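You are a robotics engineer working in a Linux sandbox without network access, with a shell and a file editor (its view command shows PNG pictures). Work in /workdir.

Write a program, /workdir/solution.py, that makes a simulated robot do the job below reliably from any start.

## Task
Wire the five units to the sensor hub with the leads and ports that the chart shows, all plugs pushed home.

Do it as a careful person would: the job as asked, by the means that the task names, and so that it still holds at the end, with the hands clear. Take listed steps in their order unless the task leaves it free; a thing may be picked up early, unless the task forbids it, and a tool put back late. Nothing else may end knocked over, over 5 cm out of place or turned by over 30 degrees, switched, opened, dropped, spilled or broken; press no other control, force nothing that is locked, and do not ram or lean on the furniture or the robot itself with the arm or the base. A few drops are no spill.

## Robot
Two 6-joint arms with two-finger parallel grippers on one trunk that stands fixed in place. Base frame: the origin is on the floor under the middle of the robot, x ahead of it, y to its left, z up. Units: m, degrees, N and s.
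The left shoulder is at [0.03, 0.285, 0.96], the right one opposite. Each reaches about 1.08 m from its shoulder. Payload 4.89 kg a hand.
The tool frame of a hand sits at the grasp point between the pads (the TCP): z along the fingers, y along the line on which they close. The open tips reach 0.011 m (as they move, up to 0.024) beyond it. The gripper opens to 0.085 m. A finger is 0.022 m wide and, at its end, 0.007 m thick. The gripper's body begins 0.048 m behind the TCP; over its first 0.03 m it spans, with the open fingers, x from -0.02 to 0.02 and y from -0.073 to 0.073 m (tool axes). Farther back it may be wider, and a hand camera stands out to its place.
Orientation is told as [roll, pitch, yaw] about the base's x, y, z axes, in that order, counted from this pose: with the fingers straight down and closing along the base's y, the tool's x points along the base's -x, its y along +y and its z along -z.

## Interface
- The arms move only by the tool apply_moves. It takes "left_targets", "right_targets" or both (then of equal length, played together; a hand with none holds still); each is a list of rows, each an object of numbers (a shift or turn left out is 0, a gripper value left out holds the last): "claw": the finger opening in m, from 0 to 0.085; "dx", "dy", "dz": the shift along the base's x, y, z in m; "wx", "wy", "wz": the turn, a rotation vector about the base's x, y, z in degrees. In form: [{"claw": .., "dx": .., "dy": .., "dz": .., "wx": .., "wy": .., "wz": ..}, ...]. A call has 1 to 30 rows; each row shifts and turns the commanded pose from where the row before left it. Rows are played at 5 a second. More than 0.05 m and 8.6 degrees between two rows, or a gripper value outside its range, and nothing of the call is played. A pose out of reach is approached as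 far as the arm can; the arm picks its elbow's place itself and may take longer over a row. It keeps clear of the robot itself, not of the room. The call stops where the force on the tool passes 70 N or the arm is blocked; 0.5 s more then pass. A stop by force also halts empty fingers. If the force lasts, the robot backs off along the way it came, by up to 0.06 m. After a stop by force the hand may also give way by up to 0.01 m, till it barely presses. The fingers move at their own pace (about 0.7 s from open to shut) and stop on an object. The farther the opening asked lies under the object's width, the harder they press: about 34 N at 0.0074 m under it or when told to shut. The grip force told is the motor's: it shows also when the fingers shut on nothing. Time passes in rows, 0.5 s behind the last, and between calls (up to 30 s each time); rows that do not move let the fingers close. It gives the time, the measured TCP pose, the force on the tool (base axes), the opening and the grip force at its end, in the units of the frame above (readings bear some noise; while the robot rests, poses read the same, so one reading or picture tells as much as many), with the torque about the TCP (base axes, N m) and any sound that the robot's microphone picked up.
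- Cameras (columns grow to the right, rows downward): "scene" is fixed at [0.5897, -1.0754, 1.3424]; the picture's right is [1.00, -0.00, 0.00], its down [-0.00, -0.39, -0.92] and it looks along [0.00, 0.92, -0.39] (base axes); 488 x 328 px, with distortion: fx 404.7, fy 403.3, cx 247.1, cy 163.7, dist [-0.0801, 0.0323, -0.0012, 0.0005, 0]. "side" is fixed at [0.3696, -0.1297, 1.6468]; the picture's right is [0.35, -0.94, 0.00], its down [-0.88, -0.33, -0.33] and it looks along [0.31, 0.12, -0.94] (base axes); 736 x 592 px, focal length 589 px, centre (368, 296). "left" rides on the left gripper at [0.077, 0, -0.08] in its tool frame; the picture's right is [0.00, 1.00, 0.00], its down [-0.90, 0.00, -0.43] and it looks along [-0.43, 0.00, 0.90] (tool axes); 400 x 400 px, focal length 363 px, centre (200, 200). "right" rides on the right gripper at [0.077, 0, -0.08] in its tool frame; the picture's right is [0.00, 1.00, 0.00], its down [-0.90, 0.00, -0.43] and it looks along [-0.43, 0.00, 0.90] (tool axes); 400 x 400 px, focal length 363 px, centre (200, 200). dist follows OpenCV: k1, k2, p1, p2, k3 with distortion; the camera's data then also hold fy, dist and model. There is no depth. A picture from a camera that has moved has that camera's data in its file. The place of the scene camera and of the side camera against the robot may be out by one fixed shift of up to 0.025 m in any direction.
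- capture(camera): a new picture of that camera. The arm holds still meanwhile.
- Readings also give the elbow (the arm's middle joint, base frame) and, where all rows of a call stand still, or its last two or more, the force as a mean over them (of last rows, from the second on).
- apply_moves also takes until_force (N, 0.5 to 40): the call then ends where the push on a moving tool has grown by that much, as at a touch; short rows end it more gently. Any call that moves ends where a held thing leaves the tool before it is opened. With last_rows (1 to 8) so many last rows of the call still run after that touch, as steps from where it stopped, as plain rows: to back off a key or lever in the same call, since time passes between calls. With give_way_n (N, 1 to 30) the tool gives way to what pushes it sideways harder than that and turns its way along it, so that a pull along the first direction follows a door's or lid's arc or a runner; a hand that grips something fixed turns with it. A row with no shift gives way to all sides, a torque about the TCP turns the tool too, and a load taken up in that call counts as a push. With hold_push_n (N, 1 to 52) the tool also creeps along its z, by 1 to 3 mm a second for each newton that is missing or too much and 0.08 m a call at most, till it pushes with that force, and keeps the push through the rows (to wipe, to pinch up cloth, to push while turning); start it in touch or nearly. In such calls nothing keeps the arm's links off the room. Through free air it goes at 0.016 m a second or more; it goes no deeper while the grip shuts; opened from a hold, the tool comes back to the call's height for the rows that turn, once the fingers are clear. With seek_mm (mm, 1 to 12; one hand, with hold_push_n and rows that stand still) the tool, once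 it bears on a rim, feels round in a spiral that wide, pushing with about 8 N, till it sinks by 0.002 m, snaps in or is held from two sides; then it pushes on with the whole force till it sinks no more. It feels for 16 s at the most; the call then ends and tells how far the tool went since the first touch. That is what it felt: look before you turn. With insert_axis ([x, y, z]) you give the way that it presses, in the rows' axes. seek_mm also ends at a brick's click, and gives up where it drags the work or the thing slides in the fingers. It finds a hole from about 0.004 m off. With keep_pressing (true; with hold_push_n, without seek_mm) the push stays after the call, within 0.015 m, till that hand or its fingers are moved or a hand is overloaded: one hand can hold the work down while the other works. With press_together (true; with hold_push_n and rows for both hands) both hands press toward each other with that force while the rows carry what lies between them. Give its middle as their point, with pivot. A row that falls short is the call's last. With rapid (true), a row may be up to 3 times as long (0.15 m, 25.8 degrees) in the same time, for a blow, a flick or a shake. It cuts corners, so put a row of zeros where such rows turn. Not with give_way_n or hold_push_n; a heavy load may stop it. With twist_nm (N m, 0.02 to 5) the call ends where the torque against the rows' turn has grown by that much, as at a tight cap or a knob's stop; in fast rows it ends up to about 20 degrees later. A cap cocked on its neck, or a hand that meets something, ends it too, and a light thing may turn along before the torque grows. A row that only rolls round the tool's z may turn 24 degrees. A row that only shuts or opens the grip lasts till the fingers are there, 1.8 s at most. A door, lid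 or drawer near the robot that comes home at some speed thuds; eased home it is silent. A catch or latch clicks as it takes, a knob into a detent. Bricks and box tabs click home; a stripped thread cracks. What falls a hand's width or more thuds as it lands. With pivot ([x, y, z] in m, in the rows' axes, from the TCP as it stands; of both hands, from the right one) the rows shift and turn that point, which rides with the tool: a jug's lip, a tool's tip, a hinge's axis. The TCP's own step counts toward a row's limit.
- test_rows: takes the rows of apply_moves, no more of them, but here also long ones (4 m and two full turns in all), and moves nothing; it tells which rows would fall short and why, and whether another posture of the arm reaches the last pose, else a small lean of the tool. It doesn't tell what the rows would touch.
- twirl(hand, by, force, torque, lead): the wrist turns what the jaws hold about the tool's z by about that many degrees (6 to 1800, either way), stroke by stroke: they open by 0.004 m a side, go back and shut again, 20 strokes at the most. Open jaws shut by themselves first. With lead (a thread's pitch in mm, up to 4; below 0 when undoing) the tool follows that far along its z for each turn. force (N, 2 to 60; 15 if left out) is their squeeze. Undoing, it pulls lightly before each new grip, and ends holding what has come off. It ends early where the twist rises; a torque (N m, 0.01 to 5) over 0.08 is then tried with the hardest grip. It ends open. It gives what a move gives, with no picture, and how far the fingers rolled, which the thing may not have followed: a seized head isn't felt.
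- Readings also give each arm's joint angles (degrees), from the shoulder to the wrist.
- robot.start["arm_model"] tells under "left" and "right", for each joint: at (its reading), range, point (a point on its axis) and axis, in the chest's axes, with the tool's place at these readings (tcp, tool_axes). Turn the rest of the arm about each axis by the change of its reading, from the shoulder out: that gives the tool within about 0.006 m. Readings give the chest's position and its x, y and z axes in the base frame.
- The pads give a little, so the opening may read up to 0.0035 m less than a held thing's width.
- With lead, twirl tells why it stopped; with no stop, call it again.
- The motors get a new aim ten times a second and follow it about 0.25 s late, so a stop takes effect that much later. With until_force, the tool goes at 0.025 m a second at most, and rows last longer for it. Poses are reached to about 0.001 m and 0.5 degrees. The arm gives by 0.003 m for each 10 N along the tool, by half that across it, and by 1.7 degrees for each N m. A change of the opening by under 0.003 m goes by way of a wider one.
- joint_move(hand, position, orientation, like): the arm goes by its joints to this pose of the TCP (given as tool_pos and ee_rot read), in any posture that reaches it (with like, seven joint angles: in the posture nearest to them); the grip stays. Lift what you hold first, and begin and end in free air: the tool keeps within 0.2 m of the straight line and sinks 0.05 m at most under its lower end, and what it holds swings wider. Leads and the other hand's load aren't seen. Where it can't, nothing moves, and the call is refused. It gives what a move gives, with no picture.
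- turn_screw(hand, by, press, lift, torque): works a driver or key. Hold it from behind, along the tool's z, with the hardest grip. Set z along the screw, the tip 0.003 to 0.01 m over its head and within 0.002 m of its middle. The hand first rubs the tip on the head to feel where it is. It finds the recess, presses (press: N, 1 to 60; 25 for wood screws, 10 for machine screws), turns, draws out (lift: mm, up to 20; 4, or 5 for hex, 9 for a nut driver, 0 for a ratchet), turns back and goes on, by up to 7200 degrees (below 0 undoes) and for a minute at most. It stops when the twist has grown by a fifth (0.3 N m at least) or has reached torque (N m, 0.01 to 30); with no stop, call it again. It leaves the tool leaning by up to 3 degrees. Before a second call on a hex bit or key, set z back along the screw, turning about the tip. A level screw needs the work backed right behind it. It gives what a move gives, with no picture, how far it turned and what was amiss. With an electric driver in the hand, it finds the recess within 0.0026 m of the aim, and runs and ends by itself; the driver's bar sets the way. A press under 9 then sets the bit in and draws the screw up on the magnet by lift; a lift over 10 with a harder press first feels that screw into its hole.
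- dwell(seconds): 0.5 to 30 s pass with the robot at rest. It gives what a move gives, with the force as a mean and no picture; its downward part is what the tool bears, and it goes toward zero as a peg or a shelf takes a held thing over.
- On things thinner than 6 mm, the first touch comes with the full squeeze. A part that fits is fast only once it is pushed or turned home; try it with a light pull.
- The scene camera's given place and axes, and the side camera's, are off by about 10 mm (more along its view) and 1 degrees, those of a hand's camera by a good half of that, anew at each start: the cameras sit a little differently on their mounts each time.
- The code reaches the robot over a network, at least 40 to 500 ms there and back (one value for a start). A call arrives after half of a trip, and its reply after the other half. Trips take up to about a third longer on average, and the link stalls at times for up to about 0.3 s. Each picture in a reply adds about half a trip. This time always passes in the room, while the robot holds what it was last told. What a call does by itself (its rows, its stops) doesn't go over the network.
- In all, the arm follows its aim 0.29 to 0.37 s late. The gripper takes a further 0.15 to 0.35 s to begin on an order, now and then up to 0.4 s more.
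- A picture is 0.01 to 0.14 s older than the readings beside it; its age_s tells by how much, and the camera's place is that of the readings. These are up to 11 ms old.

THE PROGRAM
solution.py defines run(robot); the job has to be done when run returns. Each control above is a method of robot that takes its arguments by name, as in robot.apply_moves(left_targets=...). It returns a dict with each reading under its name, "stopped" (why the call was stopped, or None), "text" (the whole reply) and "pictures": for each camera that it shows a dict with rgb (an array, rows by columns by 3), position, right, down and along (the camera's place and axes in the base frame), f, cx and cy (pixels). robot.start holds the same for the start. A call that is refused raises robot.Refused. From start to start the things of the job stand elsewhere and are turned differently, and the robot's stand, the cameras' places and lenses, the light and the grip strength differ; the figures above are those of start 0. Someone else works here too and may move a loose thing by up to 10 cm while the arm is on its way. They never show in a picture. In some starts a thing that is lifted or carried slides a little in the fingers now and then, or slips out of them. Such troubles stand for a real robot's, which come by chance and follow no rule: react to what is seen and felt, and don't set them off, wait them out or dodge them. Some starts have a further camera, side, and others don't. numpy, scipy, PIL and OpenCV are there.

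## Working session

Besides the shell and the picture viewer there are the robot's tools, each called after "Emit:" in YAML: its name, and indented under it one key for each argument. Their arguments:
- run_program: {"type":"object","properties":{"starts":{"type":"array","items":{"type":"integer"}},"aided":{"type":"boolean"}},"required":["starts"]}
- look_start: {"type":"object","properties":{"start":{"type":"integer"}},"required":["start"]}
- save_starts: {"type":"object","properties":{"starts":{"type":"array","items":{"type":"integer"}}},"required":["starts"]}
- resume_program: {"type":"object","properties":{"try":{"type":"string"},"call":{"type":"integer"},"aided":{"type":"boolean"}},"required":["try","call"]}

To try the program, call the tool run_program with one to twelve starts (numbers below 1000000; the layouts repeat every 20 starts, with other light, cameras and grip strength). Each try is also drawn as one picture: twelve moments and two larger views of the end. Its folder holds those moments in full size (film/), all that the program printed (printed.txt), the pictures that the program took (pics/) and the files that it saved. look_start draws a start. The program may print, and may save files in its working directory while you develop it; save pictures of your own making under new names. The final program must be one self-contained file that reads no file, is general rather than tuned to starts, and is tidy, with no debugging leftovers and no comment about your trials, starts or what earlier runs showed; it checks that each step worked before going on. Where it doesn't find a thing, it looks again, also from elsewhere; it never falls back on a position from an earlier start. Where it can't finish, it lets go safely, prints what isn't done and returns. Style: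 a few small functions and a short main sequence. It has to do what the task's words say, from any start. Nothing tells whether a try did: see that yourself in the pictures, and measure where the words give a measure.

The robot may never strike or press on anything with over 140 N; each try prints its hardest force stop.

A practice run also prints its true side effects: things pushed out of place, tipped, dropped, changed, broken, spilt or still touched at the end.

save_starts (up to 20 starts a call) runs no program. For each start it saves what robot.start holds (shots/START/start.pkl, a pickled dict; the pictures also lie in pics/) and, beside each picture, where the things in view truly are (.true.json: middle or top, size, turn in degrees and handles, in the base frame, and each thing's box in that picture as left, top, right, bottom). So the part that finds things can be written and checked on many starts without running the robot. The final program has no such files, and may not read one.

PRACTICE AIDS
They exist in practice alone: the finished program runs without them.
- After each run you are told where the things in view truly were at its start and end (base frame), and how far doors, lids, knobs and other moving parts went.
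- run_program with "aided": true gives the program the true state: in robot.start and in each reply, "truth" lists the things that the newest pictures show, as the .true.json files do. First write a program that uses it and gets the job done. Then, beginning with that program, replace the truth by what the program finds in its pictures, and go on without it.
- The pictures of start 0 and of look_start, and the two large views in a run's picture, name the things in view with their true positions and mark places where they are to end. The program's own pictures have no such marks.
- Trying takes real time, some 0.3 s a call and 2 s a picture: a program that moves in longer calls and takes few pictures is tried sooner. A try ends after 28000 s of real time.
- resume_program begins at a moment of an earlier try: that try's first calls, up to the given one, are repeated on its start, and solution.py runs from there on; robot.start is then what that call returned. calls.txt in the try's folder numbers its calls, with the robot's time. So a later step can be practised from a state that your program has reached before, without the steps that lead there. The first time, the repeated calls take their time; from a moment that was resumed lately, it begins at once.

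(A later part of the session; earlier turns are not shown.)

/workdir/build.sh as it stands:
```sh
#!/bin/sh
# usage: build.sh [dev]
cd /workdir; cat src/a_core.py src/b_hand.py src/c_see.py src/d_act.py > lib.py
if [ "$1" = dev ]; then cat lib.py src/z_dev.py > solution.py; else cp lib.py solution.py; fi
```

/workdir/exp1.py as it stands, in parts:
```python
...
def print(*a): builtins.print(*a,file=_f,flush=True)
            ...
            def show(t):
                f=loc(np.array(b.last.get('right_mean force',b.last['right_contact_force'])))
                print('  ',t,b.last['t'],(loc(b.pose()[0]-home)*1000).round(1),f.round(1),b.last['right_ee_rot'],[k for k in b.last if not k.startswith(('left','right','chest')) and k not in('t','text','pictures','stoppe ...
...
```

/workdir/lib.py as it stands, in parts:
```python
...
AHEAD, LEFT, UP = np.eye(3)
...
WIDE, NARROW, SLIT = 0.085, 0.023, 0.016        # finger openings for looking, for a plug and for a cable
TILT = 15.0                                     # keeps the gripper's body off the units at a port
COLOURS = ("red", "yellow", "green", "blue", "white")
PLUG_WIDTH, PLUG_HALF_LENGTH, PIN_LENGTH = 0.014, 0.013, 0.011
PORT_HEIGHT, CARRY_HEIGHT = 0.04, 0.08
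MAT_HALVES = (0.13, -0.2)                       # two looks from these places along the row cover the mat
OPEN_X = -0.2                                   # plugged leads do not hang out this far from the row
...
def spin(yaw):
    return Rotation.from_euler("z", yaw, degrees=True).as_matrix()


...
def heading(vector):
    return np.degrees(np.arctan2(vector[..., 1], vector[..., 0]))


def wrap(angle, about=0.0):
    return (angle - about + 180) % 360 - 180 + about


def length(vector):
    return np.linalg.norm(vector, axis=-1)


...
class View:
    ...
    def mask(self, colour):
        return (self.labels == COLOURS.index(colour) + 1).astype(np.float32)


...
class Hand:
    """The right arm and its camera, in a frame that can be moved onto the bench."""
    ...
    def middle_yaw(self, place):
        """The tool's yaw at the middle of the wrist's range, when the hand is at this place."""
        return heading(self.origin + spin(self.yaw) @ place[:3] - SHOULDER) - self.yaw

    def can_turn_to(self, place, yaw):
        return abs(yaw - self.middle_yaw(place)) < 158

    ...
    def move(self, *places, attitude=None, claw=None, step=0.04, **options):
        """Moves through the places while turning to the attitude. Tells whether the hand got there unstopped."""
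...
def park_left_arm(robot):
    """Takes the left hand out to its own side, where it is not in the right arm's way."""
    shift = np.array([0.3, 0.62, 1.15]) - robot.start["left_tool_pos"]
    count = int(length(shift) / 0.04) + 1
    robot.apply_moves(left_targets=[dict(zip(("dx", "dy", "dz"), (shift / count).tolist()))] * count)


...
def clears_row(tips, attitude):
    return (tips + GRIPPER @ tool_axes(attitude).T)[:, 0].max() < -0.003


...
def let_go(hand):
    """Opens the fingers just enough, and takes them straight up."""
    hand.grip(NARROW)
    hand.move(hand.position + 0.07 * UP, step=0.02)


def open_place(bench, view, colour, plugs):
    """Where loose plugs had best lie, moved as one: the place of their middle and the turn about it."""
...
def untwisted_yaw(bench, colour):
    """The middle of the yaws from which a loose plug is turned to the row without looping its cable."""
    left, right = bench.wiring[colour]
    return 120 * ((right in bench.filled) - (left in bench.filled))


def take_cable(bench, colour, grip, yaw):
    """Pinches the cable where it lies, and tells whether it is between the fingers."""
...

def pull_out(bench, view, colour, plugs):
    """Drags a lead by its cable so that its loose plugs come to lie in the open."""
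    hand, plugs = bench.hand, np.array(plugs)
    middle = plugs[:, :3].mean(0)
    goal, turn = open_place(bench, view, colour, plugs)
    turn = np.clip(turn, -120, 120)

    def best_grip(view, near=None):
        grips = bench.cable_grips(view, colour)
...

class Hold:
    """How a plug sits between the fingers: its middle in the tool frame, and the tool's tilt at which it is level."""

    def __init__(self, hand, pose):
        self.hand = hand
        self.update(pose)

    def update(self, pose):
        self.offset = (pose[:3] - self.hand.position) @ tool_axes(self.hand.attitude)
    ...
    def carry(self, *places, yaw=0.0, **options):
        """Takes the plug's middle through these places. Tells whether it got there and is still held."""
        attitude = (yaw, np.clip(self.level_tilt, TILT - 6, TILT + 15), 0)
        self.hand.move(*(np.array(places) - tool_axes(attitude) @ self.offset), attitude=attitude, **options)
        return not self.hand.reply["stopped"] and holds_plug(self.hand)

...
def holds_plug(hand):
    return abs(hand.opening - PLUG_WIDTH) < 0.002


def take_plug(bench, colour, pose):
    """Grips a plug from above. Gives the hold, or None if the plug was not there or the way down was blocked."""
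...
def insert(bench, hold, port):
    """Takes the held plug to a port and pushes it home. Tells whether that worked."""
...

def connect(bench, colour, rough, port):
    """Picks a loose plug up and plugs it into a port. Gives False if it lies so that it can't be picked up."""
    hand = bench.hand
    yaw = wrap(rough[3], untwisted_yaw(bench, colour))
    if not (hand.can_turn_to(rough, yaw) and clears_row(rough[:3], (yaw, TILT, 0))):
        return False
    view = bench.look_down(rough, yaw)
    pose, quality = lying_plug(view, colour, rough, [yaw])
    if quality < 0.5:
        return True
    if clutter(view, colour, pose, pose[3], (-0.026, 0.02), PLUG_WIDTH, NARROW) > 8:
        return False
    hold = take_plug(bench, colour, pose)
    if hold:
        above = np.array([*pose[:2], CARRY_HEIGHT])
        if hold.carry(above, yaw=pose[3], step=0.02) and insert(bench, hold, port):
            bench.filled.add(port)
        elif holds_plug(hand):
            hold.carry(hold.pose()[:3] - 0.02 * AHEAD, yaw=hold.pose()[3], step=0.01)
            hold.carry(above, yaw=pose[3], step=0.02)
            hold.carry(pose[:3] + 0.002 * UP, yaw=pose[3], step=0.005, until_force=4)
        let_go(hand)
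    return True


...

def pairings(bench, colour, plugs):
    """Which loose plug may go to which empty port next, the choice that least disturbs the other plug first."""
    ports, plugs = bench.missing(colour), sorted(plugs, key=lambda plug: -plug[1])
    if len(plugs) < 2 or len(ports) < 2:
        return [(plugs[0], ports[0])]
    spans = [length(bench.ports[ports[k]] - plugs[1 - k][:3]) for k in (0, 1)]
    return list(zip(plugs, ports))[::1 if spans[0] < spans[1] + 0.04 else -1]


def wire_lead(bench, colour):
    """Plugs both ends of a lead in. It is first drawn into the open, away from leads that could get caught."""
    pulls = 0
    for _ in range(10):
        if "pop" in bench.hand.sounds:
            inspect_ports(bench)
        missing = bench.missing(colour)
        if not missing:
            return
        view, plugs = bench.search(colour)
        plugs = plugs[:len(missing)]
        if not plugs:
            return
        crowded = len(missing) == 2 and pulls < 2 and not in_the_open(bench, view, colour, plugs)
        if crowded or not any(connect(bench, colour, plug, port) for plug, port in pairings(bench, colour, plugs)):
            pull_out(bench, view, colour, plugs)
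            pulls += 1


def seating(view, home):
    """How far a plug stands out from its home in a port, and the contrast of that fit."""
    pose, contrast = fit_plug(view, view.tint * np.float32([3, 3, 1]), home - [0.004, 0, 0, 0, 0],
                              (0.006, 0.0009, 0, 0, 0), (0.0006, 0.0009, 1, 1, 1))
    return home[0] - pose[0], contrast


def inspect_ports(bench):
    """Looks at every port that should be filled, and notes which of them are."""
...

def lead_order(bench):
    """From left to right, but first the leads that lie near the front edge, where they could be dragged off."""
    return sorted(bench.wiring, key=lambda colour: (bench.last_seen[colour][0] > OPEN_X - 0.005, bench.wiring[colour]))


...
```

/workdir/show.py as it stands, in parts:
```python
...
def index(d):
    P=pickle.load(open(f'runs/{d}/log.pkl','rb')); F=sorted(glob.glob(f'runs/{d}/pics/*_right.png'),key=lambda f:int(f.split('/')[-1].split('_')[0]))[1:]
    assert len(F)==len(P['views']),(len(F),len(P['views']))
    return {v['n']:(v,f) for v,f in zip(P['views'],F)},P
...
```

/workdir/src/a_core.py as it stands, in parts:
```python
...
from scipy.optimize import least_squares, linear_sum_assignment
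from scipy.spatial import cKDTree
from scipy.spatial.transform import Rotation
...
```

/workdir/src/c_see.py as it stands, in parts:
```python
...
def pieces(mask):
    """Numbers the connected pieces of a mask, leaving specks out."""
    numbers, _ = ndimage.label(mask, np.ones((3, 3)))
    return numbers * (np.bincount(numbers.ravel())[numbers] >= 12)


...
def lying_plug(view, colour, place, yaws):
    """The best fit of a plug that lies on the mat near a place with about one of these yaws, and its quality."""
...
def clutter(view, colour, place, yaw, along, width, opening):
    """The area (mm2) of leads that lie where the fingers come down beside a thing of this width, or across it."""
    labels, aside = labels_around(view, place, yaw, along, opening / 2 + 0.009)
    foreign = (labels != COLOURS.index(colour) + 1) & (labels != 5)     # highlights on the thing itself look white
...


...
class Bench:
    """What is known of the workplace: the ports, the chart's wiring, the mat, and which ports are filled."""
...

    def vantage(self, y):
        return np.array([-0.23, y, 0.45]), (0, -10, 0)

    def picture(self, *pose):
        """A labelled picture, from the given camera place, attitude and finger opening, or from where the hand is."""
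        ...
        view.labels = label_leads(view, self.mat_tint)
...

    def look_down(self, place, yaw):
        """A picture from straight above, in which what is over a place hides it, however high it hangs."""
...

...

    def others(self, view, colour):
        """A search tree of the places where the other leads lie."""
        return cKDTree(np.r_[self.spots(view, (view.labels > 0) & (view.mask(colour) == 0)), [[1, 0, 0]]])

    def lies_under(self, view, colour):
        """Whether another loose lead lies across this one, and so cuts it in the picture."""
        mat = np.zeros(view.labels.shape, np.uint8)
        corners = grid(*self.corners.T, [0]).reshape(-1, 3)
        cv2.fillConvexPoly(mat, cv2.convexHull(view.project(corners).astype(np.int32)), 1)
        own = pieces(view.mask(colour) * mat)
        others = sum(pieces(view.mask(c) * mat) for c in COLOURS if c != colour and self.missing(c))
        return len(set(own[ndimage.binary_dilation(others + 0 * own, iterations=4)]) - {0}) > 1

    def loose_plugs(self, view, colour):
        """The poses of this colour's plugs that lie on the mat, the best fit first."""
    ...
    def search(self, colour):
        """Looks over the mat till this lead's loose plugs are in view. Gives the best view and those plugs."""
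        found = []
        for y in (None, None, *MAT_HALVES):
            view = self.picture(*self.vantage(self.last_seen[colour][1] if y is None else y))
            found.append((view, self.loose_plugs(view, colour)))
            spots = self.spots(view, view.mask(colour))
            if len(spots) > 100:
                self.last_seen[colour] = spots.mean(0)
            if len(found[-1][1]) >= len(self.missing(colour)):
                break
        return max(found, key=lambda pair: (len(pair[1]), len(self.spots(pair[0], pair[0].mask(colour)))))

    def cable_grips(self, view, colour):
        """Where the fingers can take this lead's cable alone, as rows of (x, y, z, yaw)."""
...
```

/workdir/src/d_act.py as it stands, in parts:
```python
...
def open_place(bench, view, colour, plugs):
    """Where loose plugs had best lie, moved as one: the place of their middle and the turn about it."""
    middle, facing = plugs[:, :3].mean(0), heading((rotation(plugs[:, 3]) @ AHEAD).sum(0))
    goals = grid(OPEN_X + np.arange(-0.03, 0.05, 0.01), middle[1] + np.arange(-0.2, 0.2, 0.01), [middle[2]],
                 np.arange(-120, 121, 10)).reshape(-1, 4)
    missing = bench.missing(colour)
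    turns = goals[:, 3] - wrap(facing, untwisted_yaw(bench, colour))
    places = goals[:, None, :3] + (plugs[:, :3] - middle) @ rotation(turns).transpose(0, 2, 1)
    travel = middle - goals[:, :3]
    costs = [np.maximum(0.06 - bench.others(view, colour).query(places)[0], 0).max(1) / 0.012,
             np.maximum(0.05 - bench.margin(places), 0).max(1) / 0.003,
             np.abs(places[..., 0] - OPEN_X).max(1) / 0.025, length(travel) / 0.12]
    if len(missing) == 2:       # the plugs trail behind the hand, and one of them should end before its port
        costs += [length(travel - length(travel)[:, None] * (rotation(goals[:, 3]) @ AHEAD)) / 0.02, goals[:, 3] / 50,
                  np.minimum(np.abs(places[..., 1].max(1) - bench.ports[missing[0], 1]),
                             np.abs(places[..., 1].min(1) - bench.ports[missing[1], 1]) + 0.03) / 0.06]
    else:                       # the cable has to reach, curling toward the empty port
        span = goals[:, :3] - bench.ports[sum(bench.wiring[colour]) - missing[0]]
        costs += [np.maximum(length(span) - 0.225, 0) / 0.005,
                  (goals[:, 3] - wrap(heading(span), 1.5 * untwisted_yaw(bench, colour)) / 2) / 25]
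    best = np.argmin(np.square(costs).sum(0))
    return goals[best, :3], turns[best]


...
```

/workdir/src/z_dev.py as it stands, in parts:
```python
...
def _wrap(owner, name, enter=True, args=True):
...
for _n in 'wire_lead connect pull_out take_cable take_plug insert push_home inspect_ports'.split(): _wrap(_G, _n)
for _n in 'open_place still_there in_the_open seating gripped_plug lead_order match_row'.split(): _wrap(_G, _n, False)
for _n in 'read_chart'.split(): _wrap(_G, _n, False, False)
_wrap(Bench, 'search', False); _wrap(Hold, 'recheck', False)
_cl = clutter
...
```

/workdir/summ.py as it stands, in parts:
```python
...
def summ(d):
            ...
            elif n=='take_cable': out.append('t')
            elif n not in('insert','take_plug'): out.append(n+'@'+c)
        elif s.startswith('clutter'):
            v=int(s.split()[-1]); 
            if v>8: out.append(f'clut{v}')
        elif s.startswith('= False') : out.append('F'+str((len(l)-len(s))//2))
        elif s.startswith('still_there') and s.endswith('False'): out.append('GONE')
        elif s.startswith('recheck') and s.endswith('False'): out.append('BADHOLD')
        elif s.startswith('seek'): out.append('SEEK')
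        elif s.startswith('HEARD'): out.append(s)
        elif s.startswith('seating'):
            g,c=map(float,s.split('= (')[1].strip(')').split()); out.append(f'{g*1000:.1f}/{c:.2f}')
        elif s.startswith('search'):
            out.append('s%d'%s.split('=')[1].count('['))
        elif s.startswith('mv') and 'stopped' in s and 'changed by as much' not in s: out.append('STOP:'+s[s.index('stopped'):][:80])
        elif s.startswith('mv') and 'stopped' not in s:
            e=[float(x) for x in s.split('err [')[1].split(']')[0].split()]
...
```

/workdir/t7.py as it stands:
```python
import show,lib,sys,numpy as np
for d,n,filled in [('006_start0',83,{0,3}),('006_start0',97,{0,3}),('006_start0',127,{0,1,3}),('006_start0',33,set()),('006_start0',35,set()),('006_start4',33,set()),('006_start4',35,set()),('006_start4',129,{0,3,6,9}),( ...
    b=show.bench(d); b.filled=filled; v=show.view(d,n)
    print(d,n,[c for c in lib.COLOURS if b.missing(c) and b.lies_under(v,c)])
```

View /workdir/v/a.png

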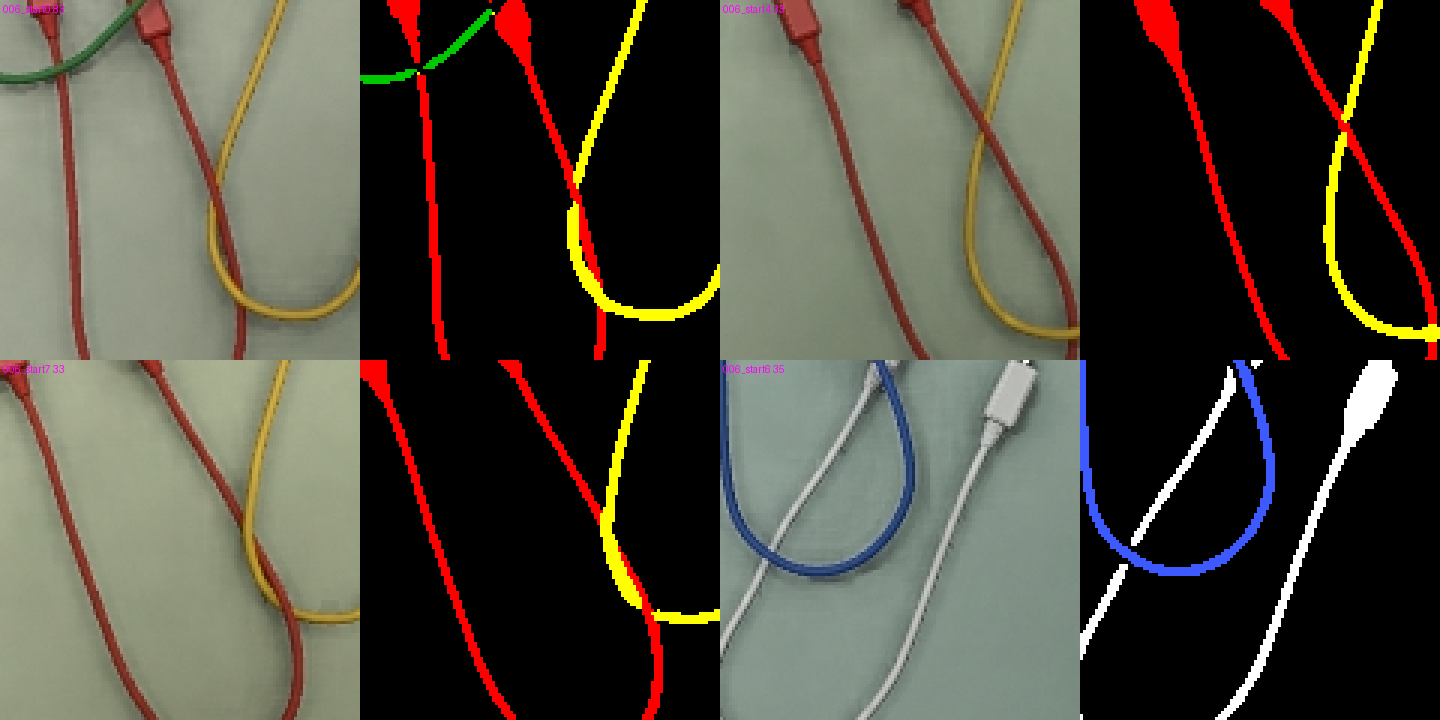

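```bash
cd /workdir; python3 - <<'E'
p='src/d_act.py'; s=open(p).read()
a=s.index("def pull_out"); b=s.index("class Hold")
s=s[:a]+'''def far_end(bench, view, colour):
    """A stand-in for a plug that is not seen lying on the mat: where its cable reaches farthest."""
    spots = bench.spots(view, view.mask(colour))
    anchors = [bench.ports[port] for port in bench.wiring[colour] if port in bench.filled] or [OPEN_X * AHEAD]
    return [np.r_[end, heading(end - spots.mean(0)), 0] for end in spots[np.argsort(length(spots - anchors[0]))[-1:]]]


def pull_out(bench, view, colour, plugs):
    """Drags a lead by its cable so that its loose plugs come to lie in the open."""
    hand, plugs = bench.hand, np.array(plugs)
    middle = plugs[:, :3].mean(0)
    goal, turn = open_place(bench, view, colour, plugs)
    turn = np.clip(turn, -120, 120)

    def best_grip(view, near=None):
        grips = bench.cable_grips(view, colour)
        reach = length(grips[:, None, :3] - plugs[:, :3]).min(1)
        costs = np.where(reach < 0.04, np.inf, -reach if len(bench.missing(colour)) == 2 else reach)
        if near is not None:
            costs[length(grips[:, :3] - near[:3]) > 0.04] = np.inf
        return grips[np.argmin(costs)] if np.isfinite(costs).any() else None

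    def tool_yaw(grip, about):
        return wrap(2 * grip[3], 2 * about) / 2

    rough = best_grip(view)
    if rough is None:
        return
    yaw = tool_yaw(rough, hand.middle_yaw(rough) - turn / 2)
    grip = best_grip(bench.look_down(rough, yaw), rough)
    if grip is None:
        return
    yaw = tool_yaw(grip, yaw)
    if take_cable(bench, colour, grip, yaw):
        start = hand.position + 0.012 * UP
        end = np.array([*(goal + spin(turn) @ (grip[:3] - middle))[:2], start[2]])
        hand.move(start, step=0.006)
        hand.move(end, attitude=(yaw + turn, 0, 0), step=0.01, until_force=6)
        bench.last_seen[colour] = goal
    let_go(hand)


'''+s[b:]
a=s.index("def connect"); b=s.index("def pairings")
s=s[:a]+'''def within_grasp(bench, colour, rough):
    """The exact pose of a loose plug, from a close look; None unless the fingers can take it alone."""
    yaw = wrap(rough[3], untwisted_yaw(bench, colour))
    if bench.hand.can_turn_to(rough, yaw) and clears_row(rough[:3], (yaw, TILT, 0)):
        view = bench.look_down(rough, yaw)
        pose, quality = lying_plug(view, colour, rough, [yaw])
        if quality > 0.5 and clutter(view, colour, pose, pose[3], (-0.024, 0.013), PLUG_WIDTH, NARROW) <= 8:
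            return pose
    return None


def connect(bench, colour, rough, port):
    """Picks a loose plug up and plugs it into a port, or else lays it back. Tells whether it was picked up."""
    pose = within_grasp(bench, colour, rough)
    hold = pose is not None and take_plug(bench, colour, pose)
    if hold:
        above = np.array([*pose[:2], CARRY_HEIGHT])
        if hold.carry(above, yaw=pose[3], step=0.02) and insert(bench, hold, port):
            bench.filled.add(port)
        elif holds_plug(bench.hand):
            hold.carry(hold.pose()[:3] - 0.02 * AHEAD, yaw=hold.pose()[3], step=0.01)
            hold.carry(above, yaw=pose[3], step=0.02)
            hold.carry(pose[:3] + 0.002 * UP, yaw=pose[3], step=0.005, until_force=4)
        let_go(bench.hand)
    return bool(hold)


def in_the_open(bench, view, colour, plugs, room):
    places = np.array(plugs)[:, :3]
    return places[:, 0].max() < OPEN_X + 0.035 and bench.others(view, colour).query(places)[0].min() >= room


'''+s[b:]
a=s.index("def wire_lead"); b=s.index("def seating")
s=s[:a]+'''def wire_lead(bench, colour, may_wait):
    """Plugs both ends of a lead in, first drawing it into the open. If it may wait, it does so while caught."""
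    pulls, stuck = 0, False
    for _ in range(8):
        missing = bench.missing(colour)
        if not missing or "pop" in bench.hand.sounds:
            return
        view, plugs = bench.search(colour)
        plugs = plugs[:len(missing)]
        if not plugs:
            plugs, stuck = far_end(bench, view, colour), True
        if not plugs or stuck and (pulls >= 3 or may_wait and bench.lies_under(view, colour)):
            return
        if stuck or len(missing) == 2 and pulls < 2 and not in_the_open(bench, view, colour, plugs, 0 if pulls else 0.035):
            pull_out(bench, view, colour, plugs)
            pulls, stuck = pulls + 1, False
        else:
            stuck = not any(connect(bench, colour, plug, port) for plug, port in pairings(bench, colour, plugs))


'''+s[b:]
a=s.index("def lead_order")
s=s[:a]+'''def next_lead(bench, colours):
    """Goes from left to right, but takes leads near the front edge early and leads under others late."""
    views = [bench.picture(*bench.vantage(y)) for y in MAT_HALVES]
    for colour in colours:
        bench.locate(views, colour)
    return min(colours, key=lambda colour: (
        any(bench.lies_under(view, colour) for view in views), bench.last_seen[colour][0] > OPEN_X - 0.005, bench.wiring[colour]))


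def wire_round(bench, may_wait):
    """Gives each unfinished lead one turn, and then checks all ports."""
    waiting = bench.unfinished()
    while waiting and "pop" not in bench.hand.sounds:
        colour = next_lead(bench, waiting) if len(waiting) > 1 else waiting[0]
        waiting.remove(colour)
        wire_lead(bench, colour, may_wait)
    inspect_ports(bench)


def run(robot):
    hand = Hand(robot)
    try:
        park_left_arm(robot)
        bench = Bench(hand)
        for number in range(8):
            if bench.unfinished():
                wire_round(bench, may_wait=number == 0)
        hand.move(np.array([OPEN_X, 0, 0.35]))
        if bench.unfinished():
            print("Not done: these leads are not plugged in at both ends:", ", ".join(bench.unfinished()))
    except (Failed, robot.Refused) as reason:
        let_go(hand)
        print("Not done: the wiring is unfinished, since", reason)
'''
open(p,'w').write(s)

p='src/c_see.py'; s=open(p).read()
s=s.replace('''    def vantage(self''','''    def unfinished(self):
        return [colour for colour in self.wiring if self.missing(colour)]

    def vantage(self''')
s=s.replace('''            spots = self.spots(view, view.mask(colour))
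            if len(spots) > 100:
                self.last_seen[colour] = spots.mean(0)
''','''            self.locate([view], colour)
''')
s=s.replace('''    def others(self''','''    def locate(self, views, colour):
        spots = np.concatenate([self.spots(view, view.mask(colour)) for view in views])
        if len(spots) > 100:
            self.last_seen[colour] = spots.mean(0)

    def others(self''')
s=s.replace('''        others = sum(pieces(view.mask(c) * mat) for c in COLOURS if c != colour and self.missing(c))
        return len(set(own[ndimage.binary_dilation(others + 0 * own, iterations=4)]) - {0}) > 1''','''        others = sum((pieces(view.mask(c) * mat) for c in self.unfinished() if c != colour), 0 * own)
        return len(set(own[ndimage.binary_dilation(others, iterations=4)]) - {0}) > 1''')
s=s.replace("        for y in (None, None, *MAT_HALVES):","        for y in (None, *MAT_HALVES, None):")
open(p,'w').write(s)

p='src/z_dev.py'; s=open(p).read()
s=s.replace("seating gripped_plug lead_order match_row'","seating gripped_plug next_lead far_end'").replace("_wrap(Bench, 'search', False);","_wrap(Bench, 'search', False); _wrap(Bench, 'lies_under', False);")
s=s.replace("'read_chart'.split()","'read_chart match_row'.split()")
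open(p,'w').write(s)
E
sed -i "s/        elif s.startswith('seek'): out.append('SEEK')/        elif s.startswith('seek'): out.append('SEEK')\n        elif s.startswith('far_end'): out.append('FAREND')/" summ.py
./build.sh dev && python3 -m pyflakes lib.py 2>&1 | head; python3 t7.py | head -3; cat > t9.py <<'E'
import show,lib,numpy as np
b=show.bench('006_start0'); b.filled={0,1,3}; v=show.view('006_start0',127)
print(lib.far_end(b,v,'red'), lib.far_end(b,v,'white'), b.loose_plugs(v,'red')); b.locate([v],'red'); print(b.last_seen,b.unfinished())
print(lib.open_place(b,v,'red',np.array(lib.far_end(b,v,'red'))))
v.labels[:]=0
print(lib.far_end(b,v,'red'), b.cable_grips(v,'red'), b.lies_under(v,'red'))
E
python3 t9.py
```

```text
python3.13: No module named pyflakes
006_start0 83 ['red', 'yellow']
006_start0 97 ['yellow']
006_start0 127 ['red', 'yellow']
[array([-2.21710786e-01,  1.73497888e-01,  3.00000000e-03,  1.52004817e+02,
        0.00000000e+00])] [] [array([-1.63066987e-01,  5.53839746e-02,  7.00000000e-03,  3.09333333e+02,
        0.00000000e+00])]
{'yellow': array([-0.182897,  0.123697,  0.003   ]), 'green': array([-0.15455759,  0.20032321,  0.003     ]), 'blue': array([-0.14804857, -0.05844935,  0.003     ]), 'red': array([-0.14910847,  0.13490238,  0.003     ]), 'white': array([-0.15404179, -0.27596135,  0.003     ])} ['yellow', 'blue', 'red', 'white']
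(array([-0.2       ,  0.22349789,  0.003     ]), np.float64(107.99518322441486))
[] [] False
```

```bash
cd /workdir && python3 - <<'E'
p='src/d_act.py'; s=open(p).read()
a=s.index("def far_end"); b=s.index("def pull_out")
s=s[:a]+'''def far_end(bench, view, colour):
    """Stands in for a plug that is not seen lying on the mat: the last bit of its cable that can be followed."""
    spots = bench.spots(view, pieces(view.mask(colour)))
    if len(spots) < 50:
        return []
    anchors = [bench.ports[port] for port in bench.wiring[colour] if port in bench.filled] or [spots.mean(0)]
    tree = cKDTree(spots)
    along = dijkstra(tree.sparse_distance_matrix(tree, 0.015), indices=tree.query(anchors[0])[1])
    end = spots[np.argmax(np.where(np.isfinite(along), along, 0))]
    return [np.r_[end, heading(end - spots[tree.query_ball_point(end, 0.04)].mean(0)), 0]]


'''+s[b:]
open(p,'w').write(s)
p='src/a_core.py'; s=open(p).read()
s=s.replace("from scipy.spatial import cKDTree","from scipy.sparse.csgraph import dijkstra\nfrom scipy.spatial import cKDTree")
open(p,'w').write(s)
E
./build.sh dev; python3 t9.py
```

```text
[array([-1.54453518e-01,  4.27226012e-02,  3.00000000e-03, -5.55217258e+01,
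        0.00000000e+00])] [] [array([-1.63066987e-01,  5.53839746e-02,  7.00000000e-03,  3.09333333e+02,
        0.00000000e+00])]
{'yellow': array([-0.182897,  0.123697,  0.003   ]), 'green': array([-0.15455759,  0.20032321,  0.003     ]), 'blue': array([-0.14804857, -0.05844935,  0.003     ]), 'red': array([-0.14910847,  0.13490238,  0.003     ]), 'white': array([-0.15404179, -0.27596135,  0.003     ])} ['yellow', 'blue', 'red', 'white']
(array([-0.2      ,  0.2227226,  0.003    ]), np.float64(-44.47827415580713))
[] [] False
```

```bash
cd /workdir && sed -i 's#length(travel) / 0.12\]#length(travel) / 0.08]#' src/d_act.py && ./build.sh dev && python3 t9.py | tail -2
```

```text
(array([-0.19     ,  0.2127226,  0.003    ]), np.float64(-44.47827415580713))
[] [] False
```

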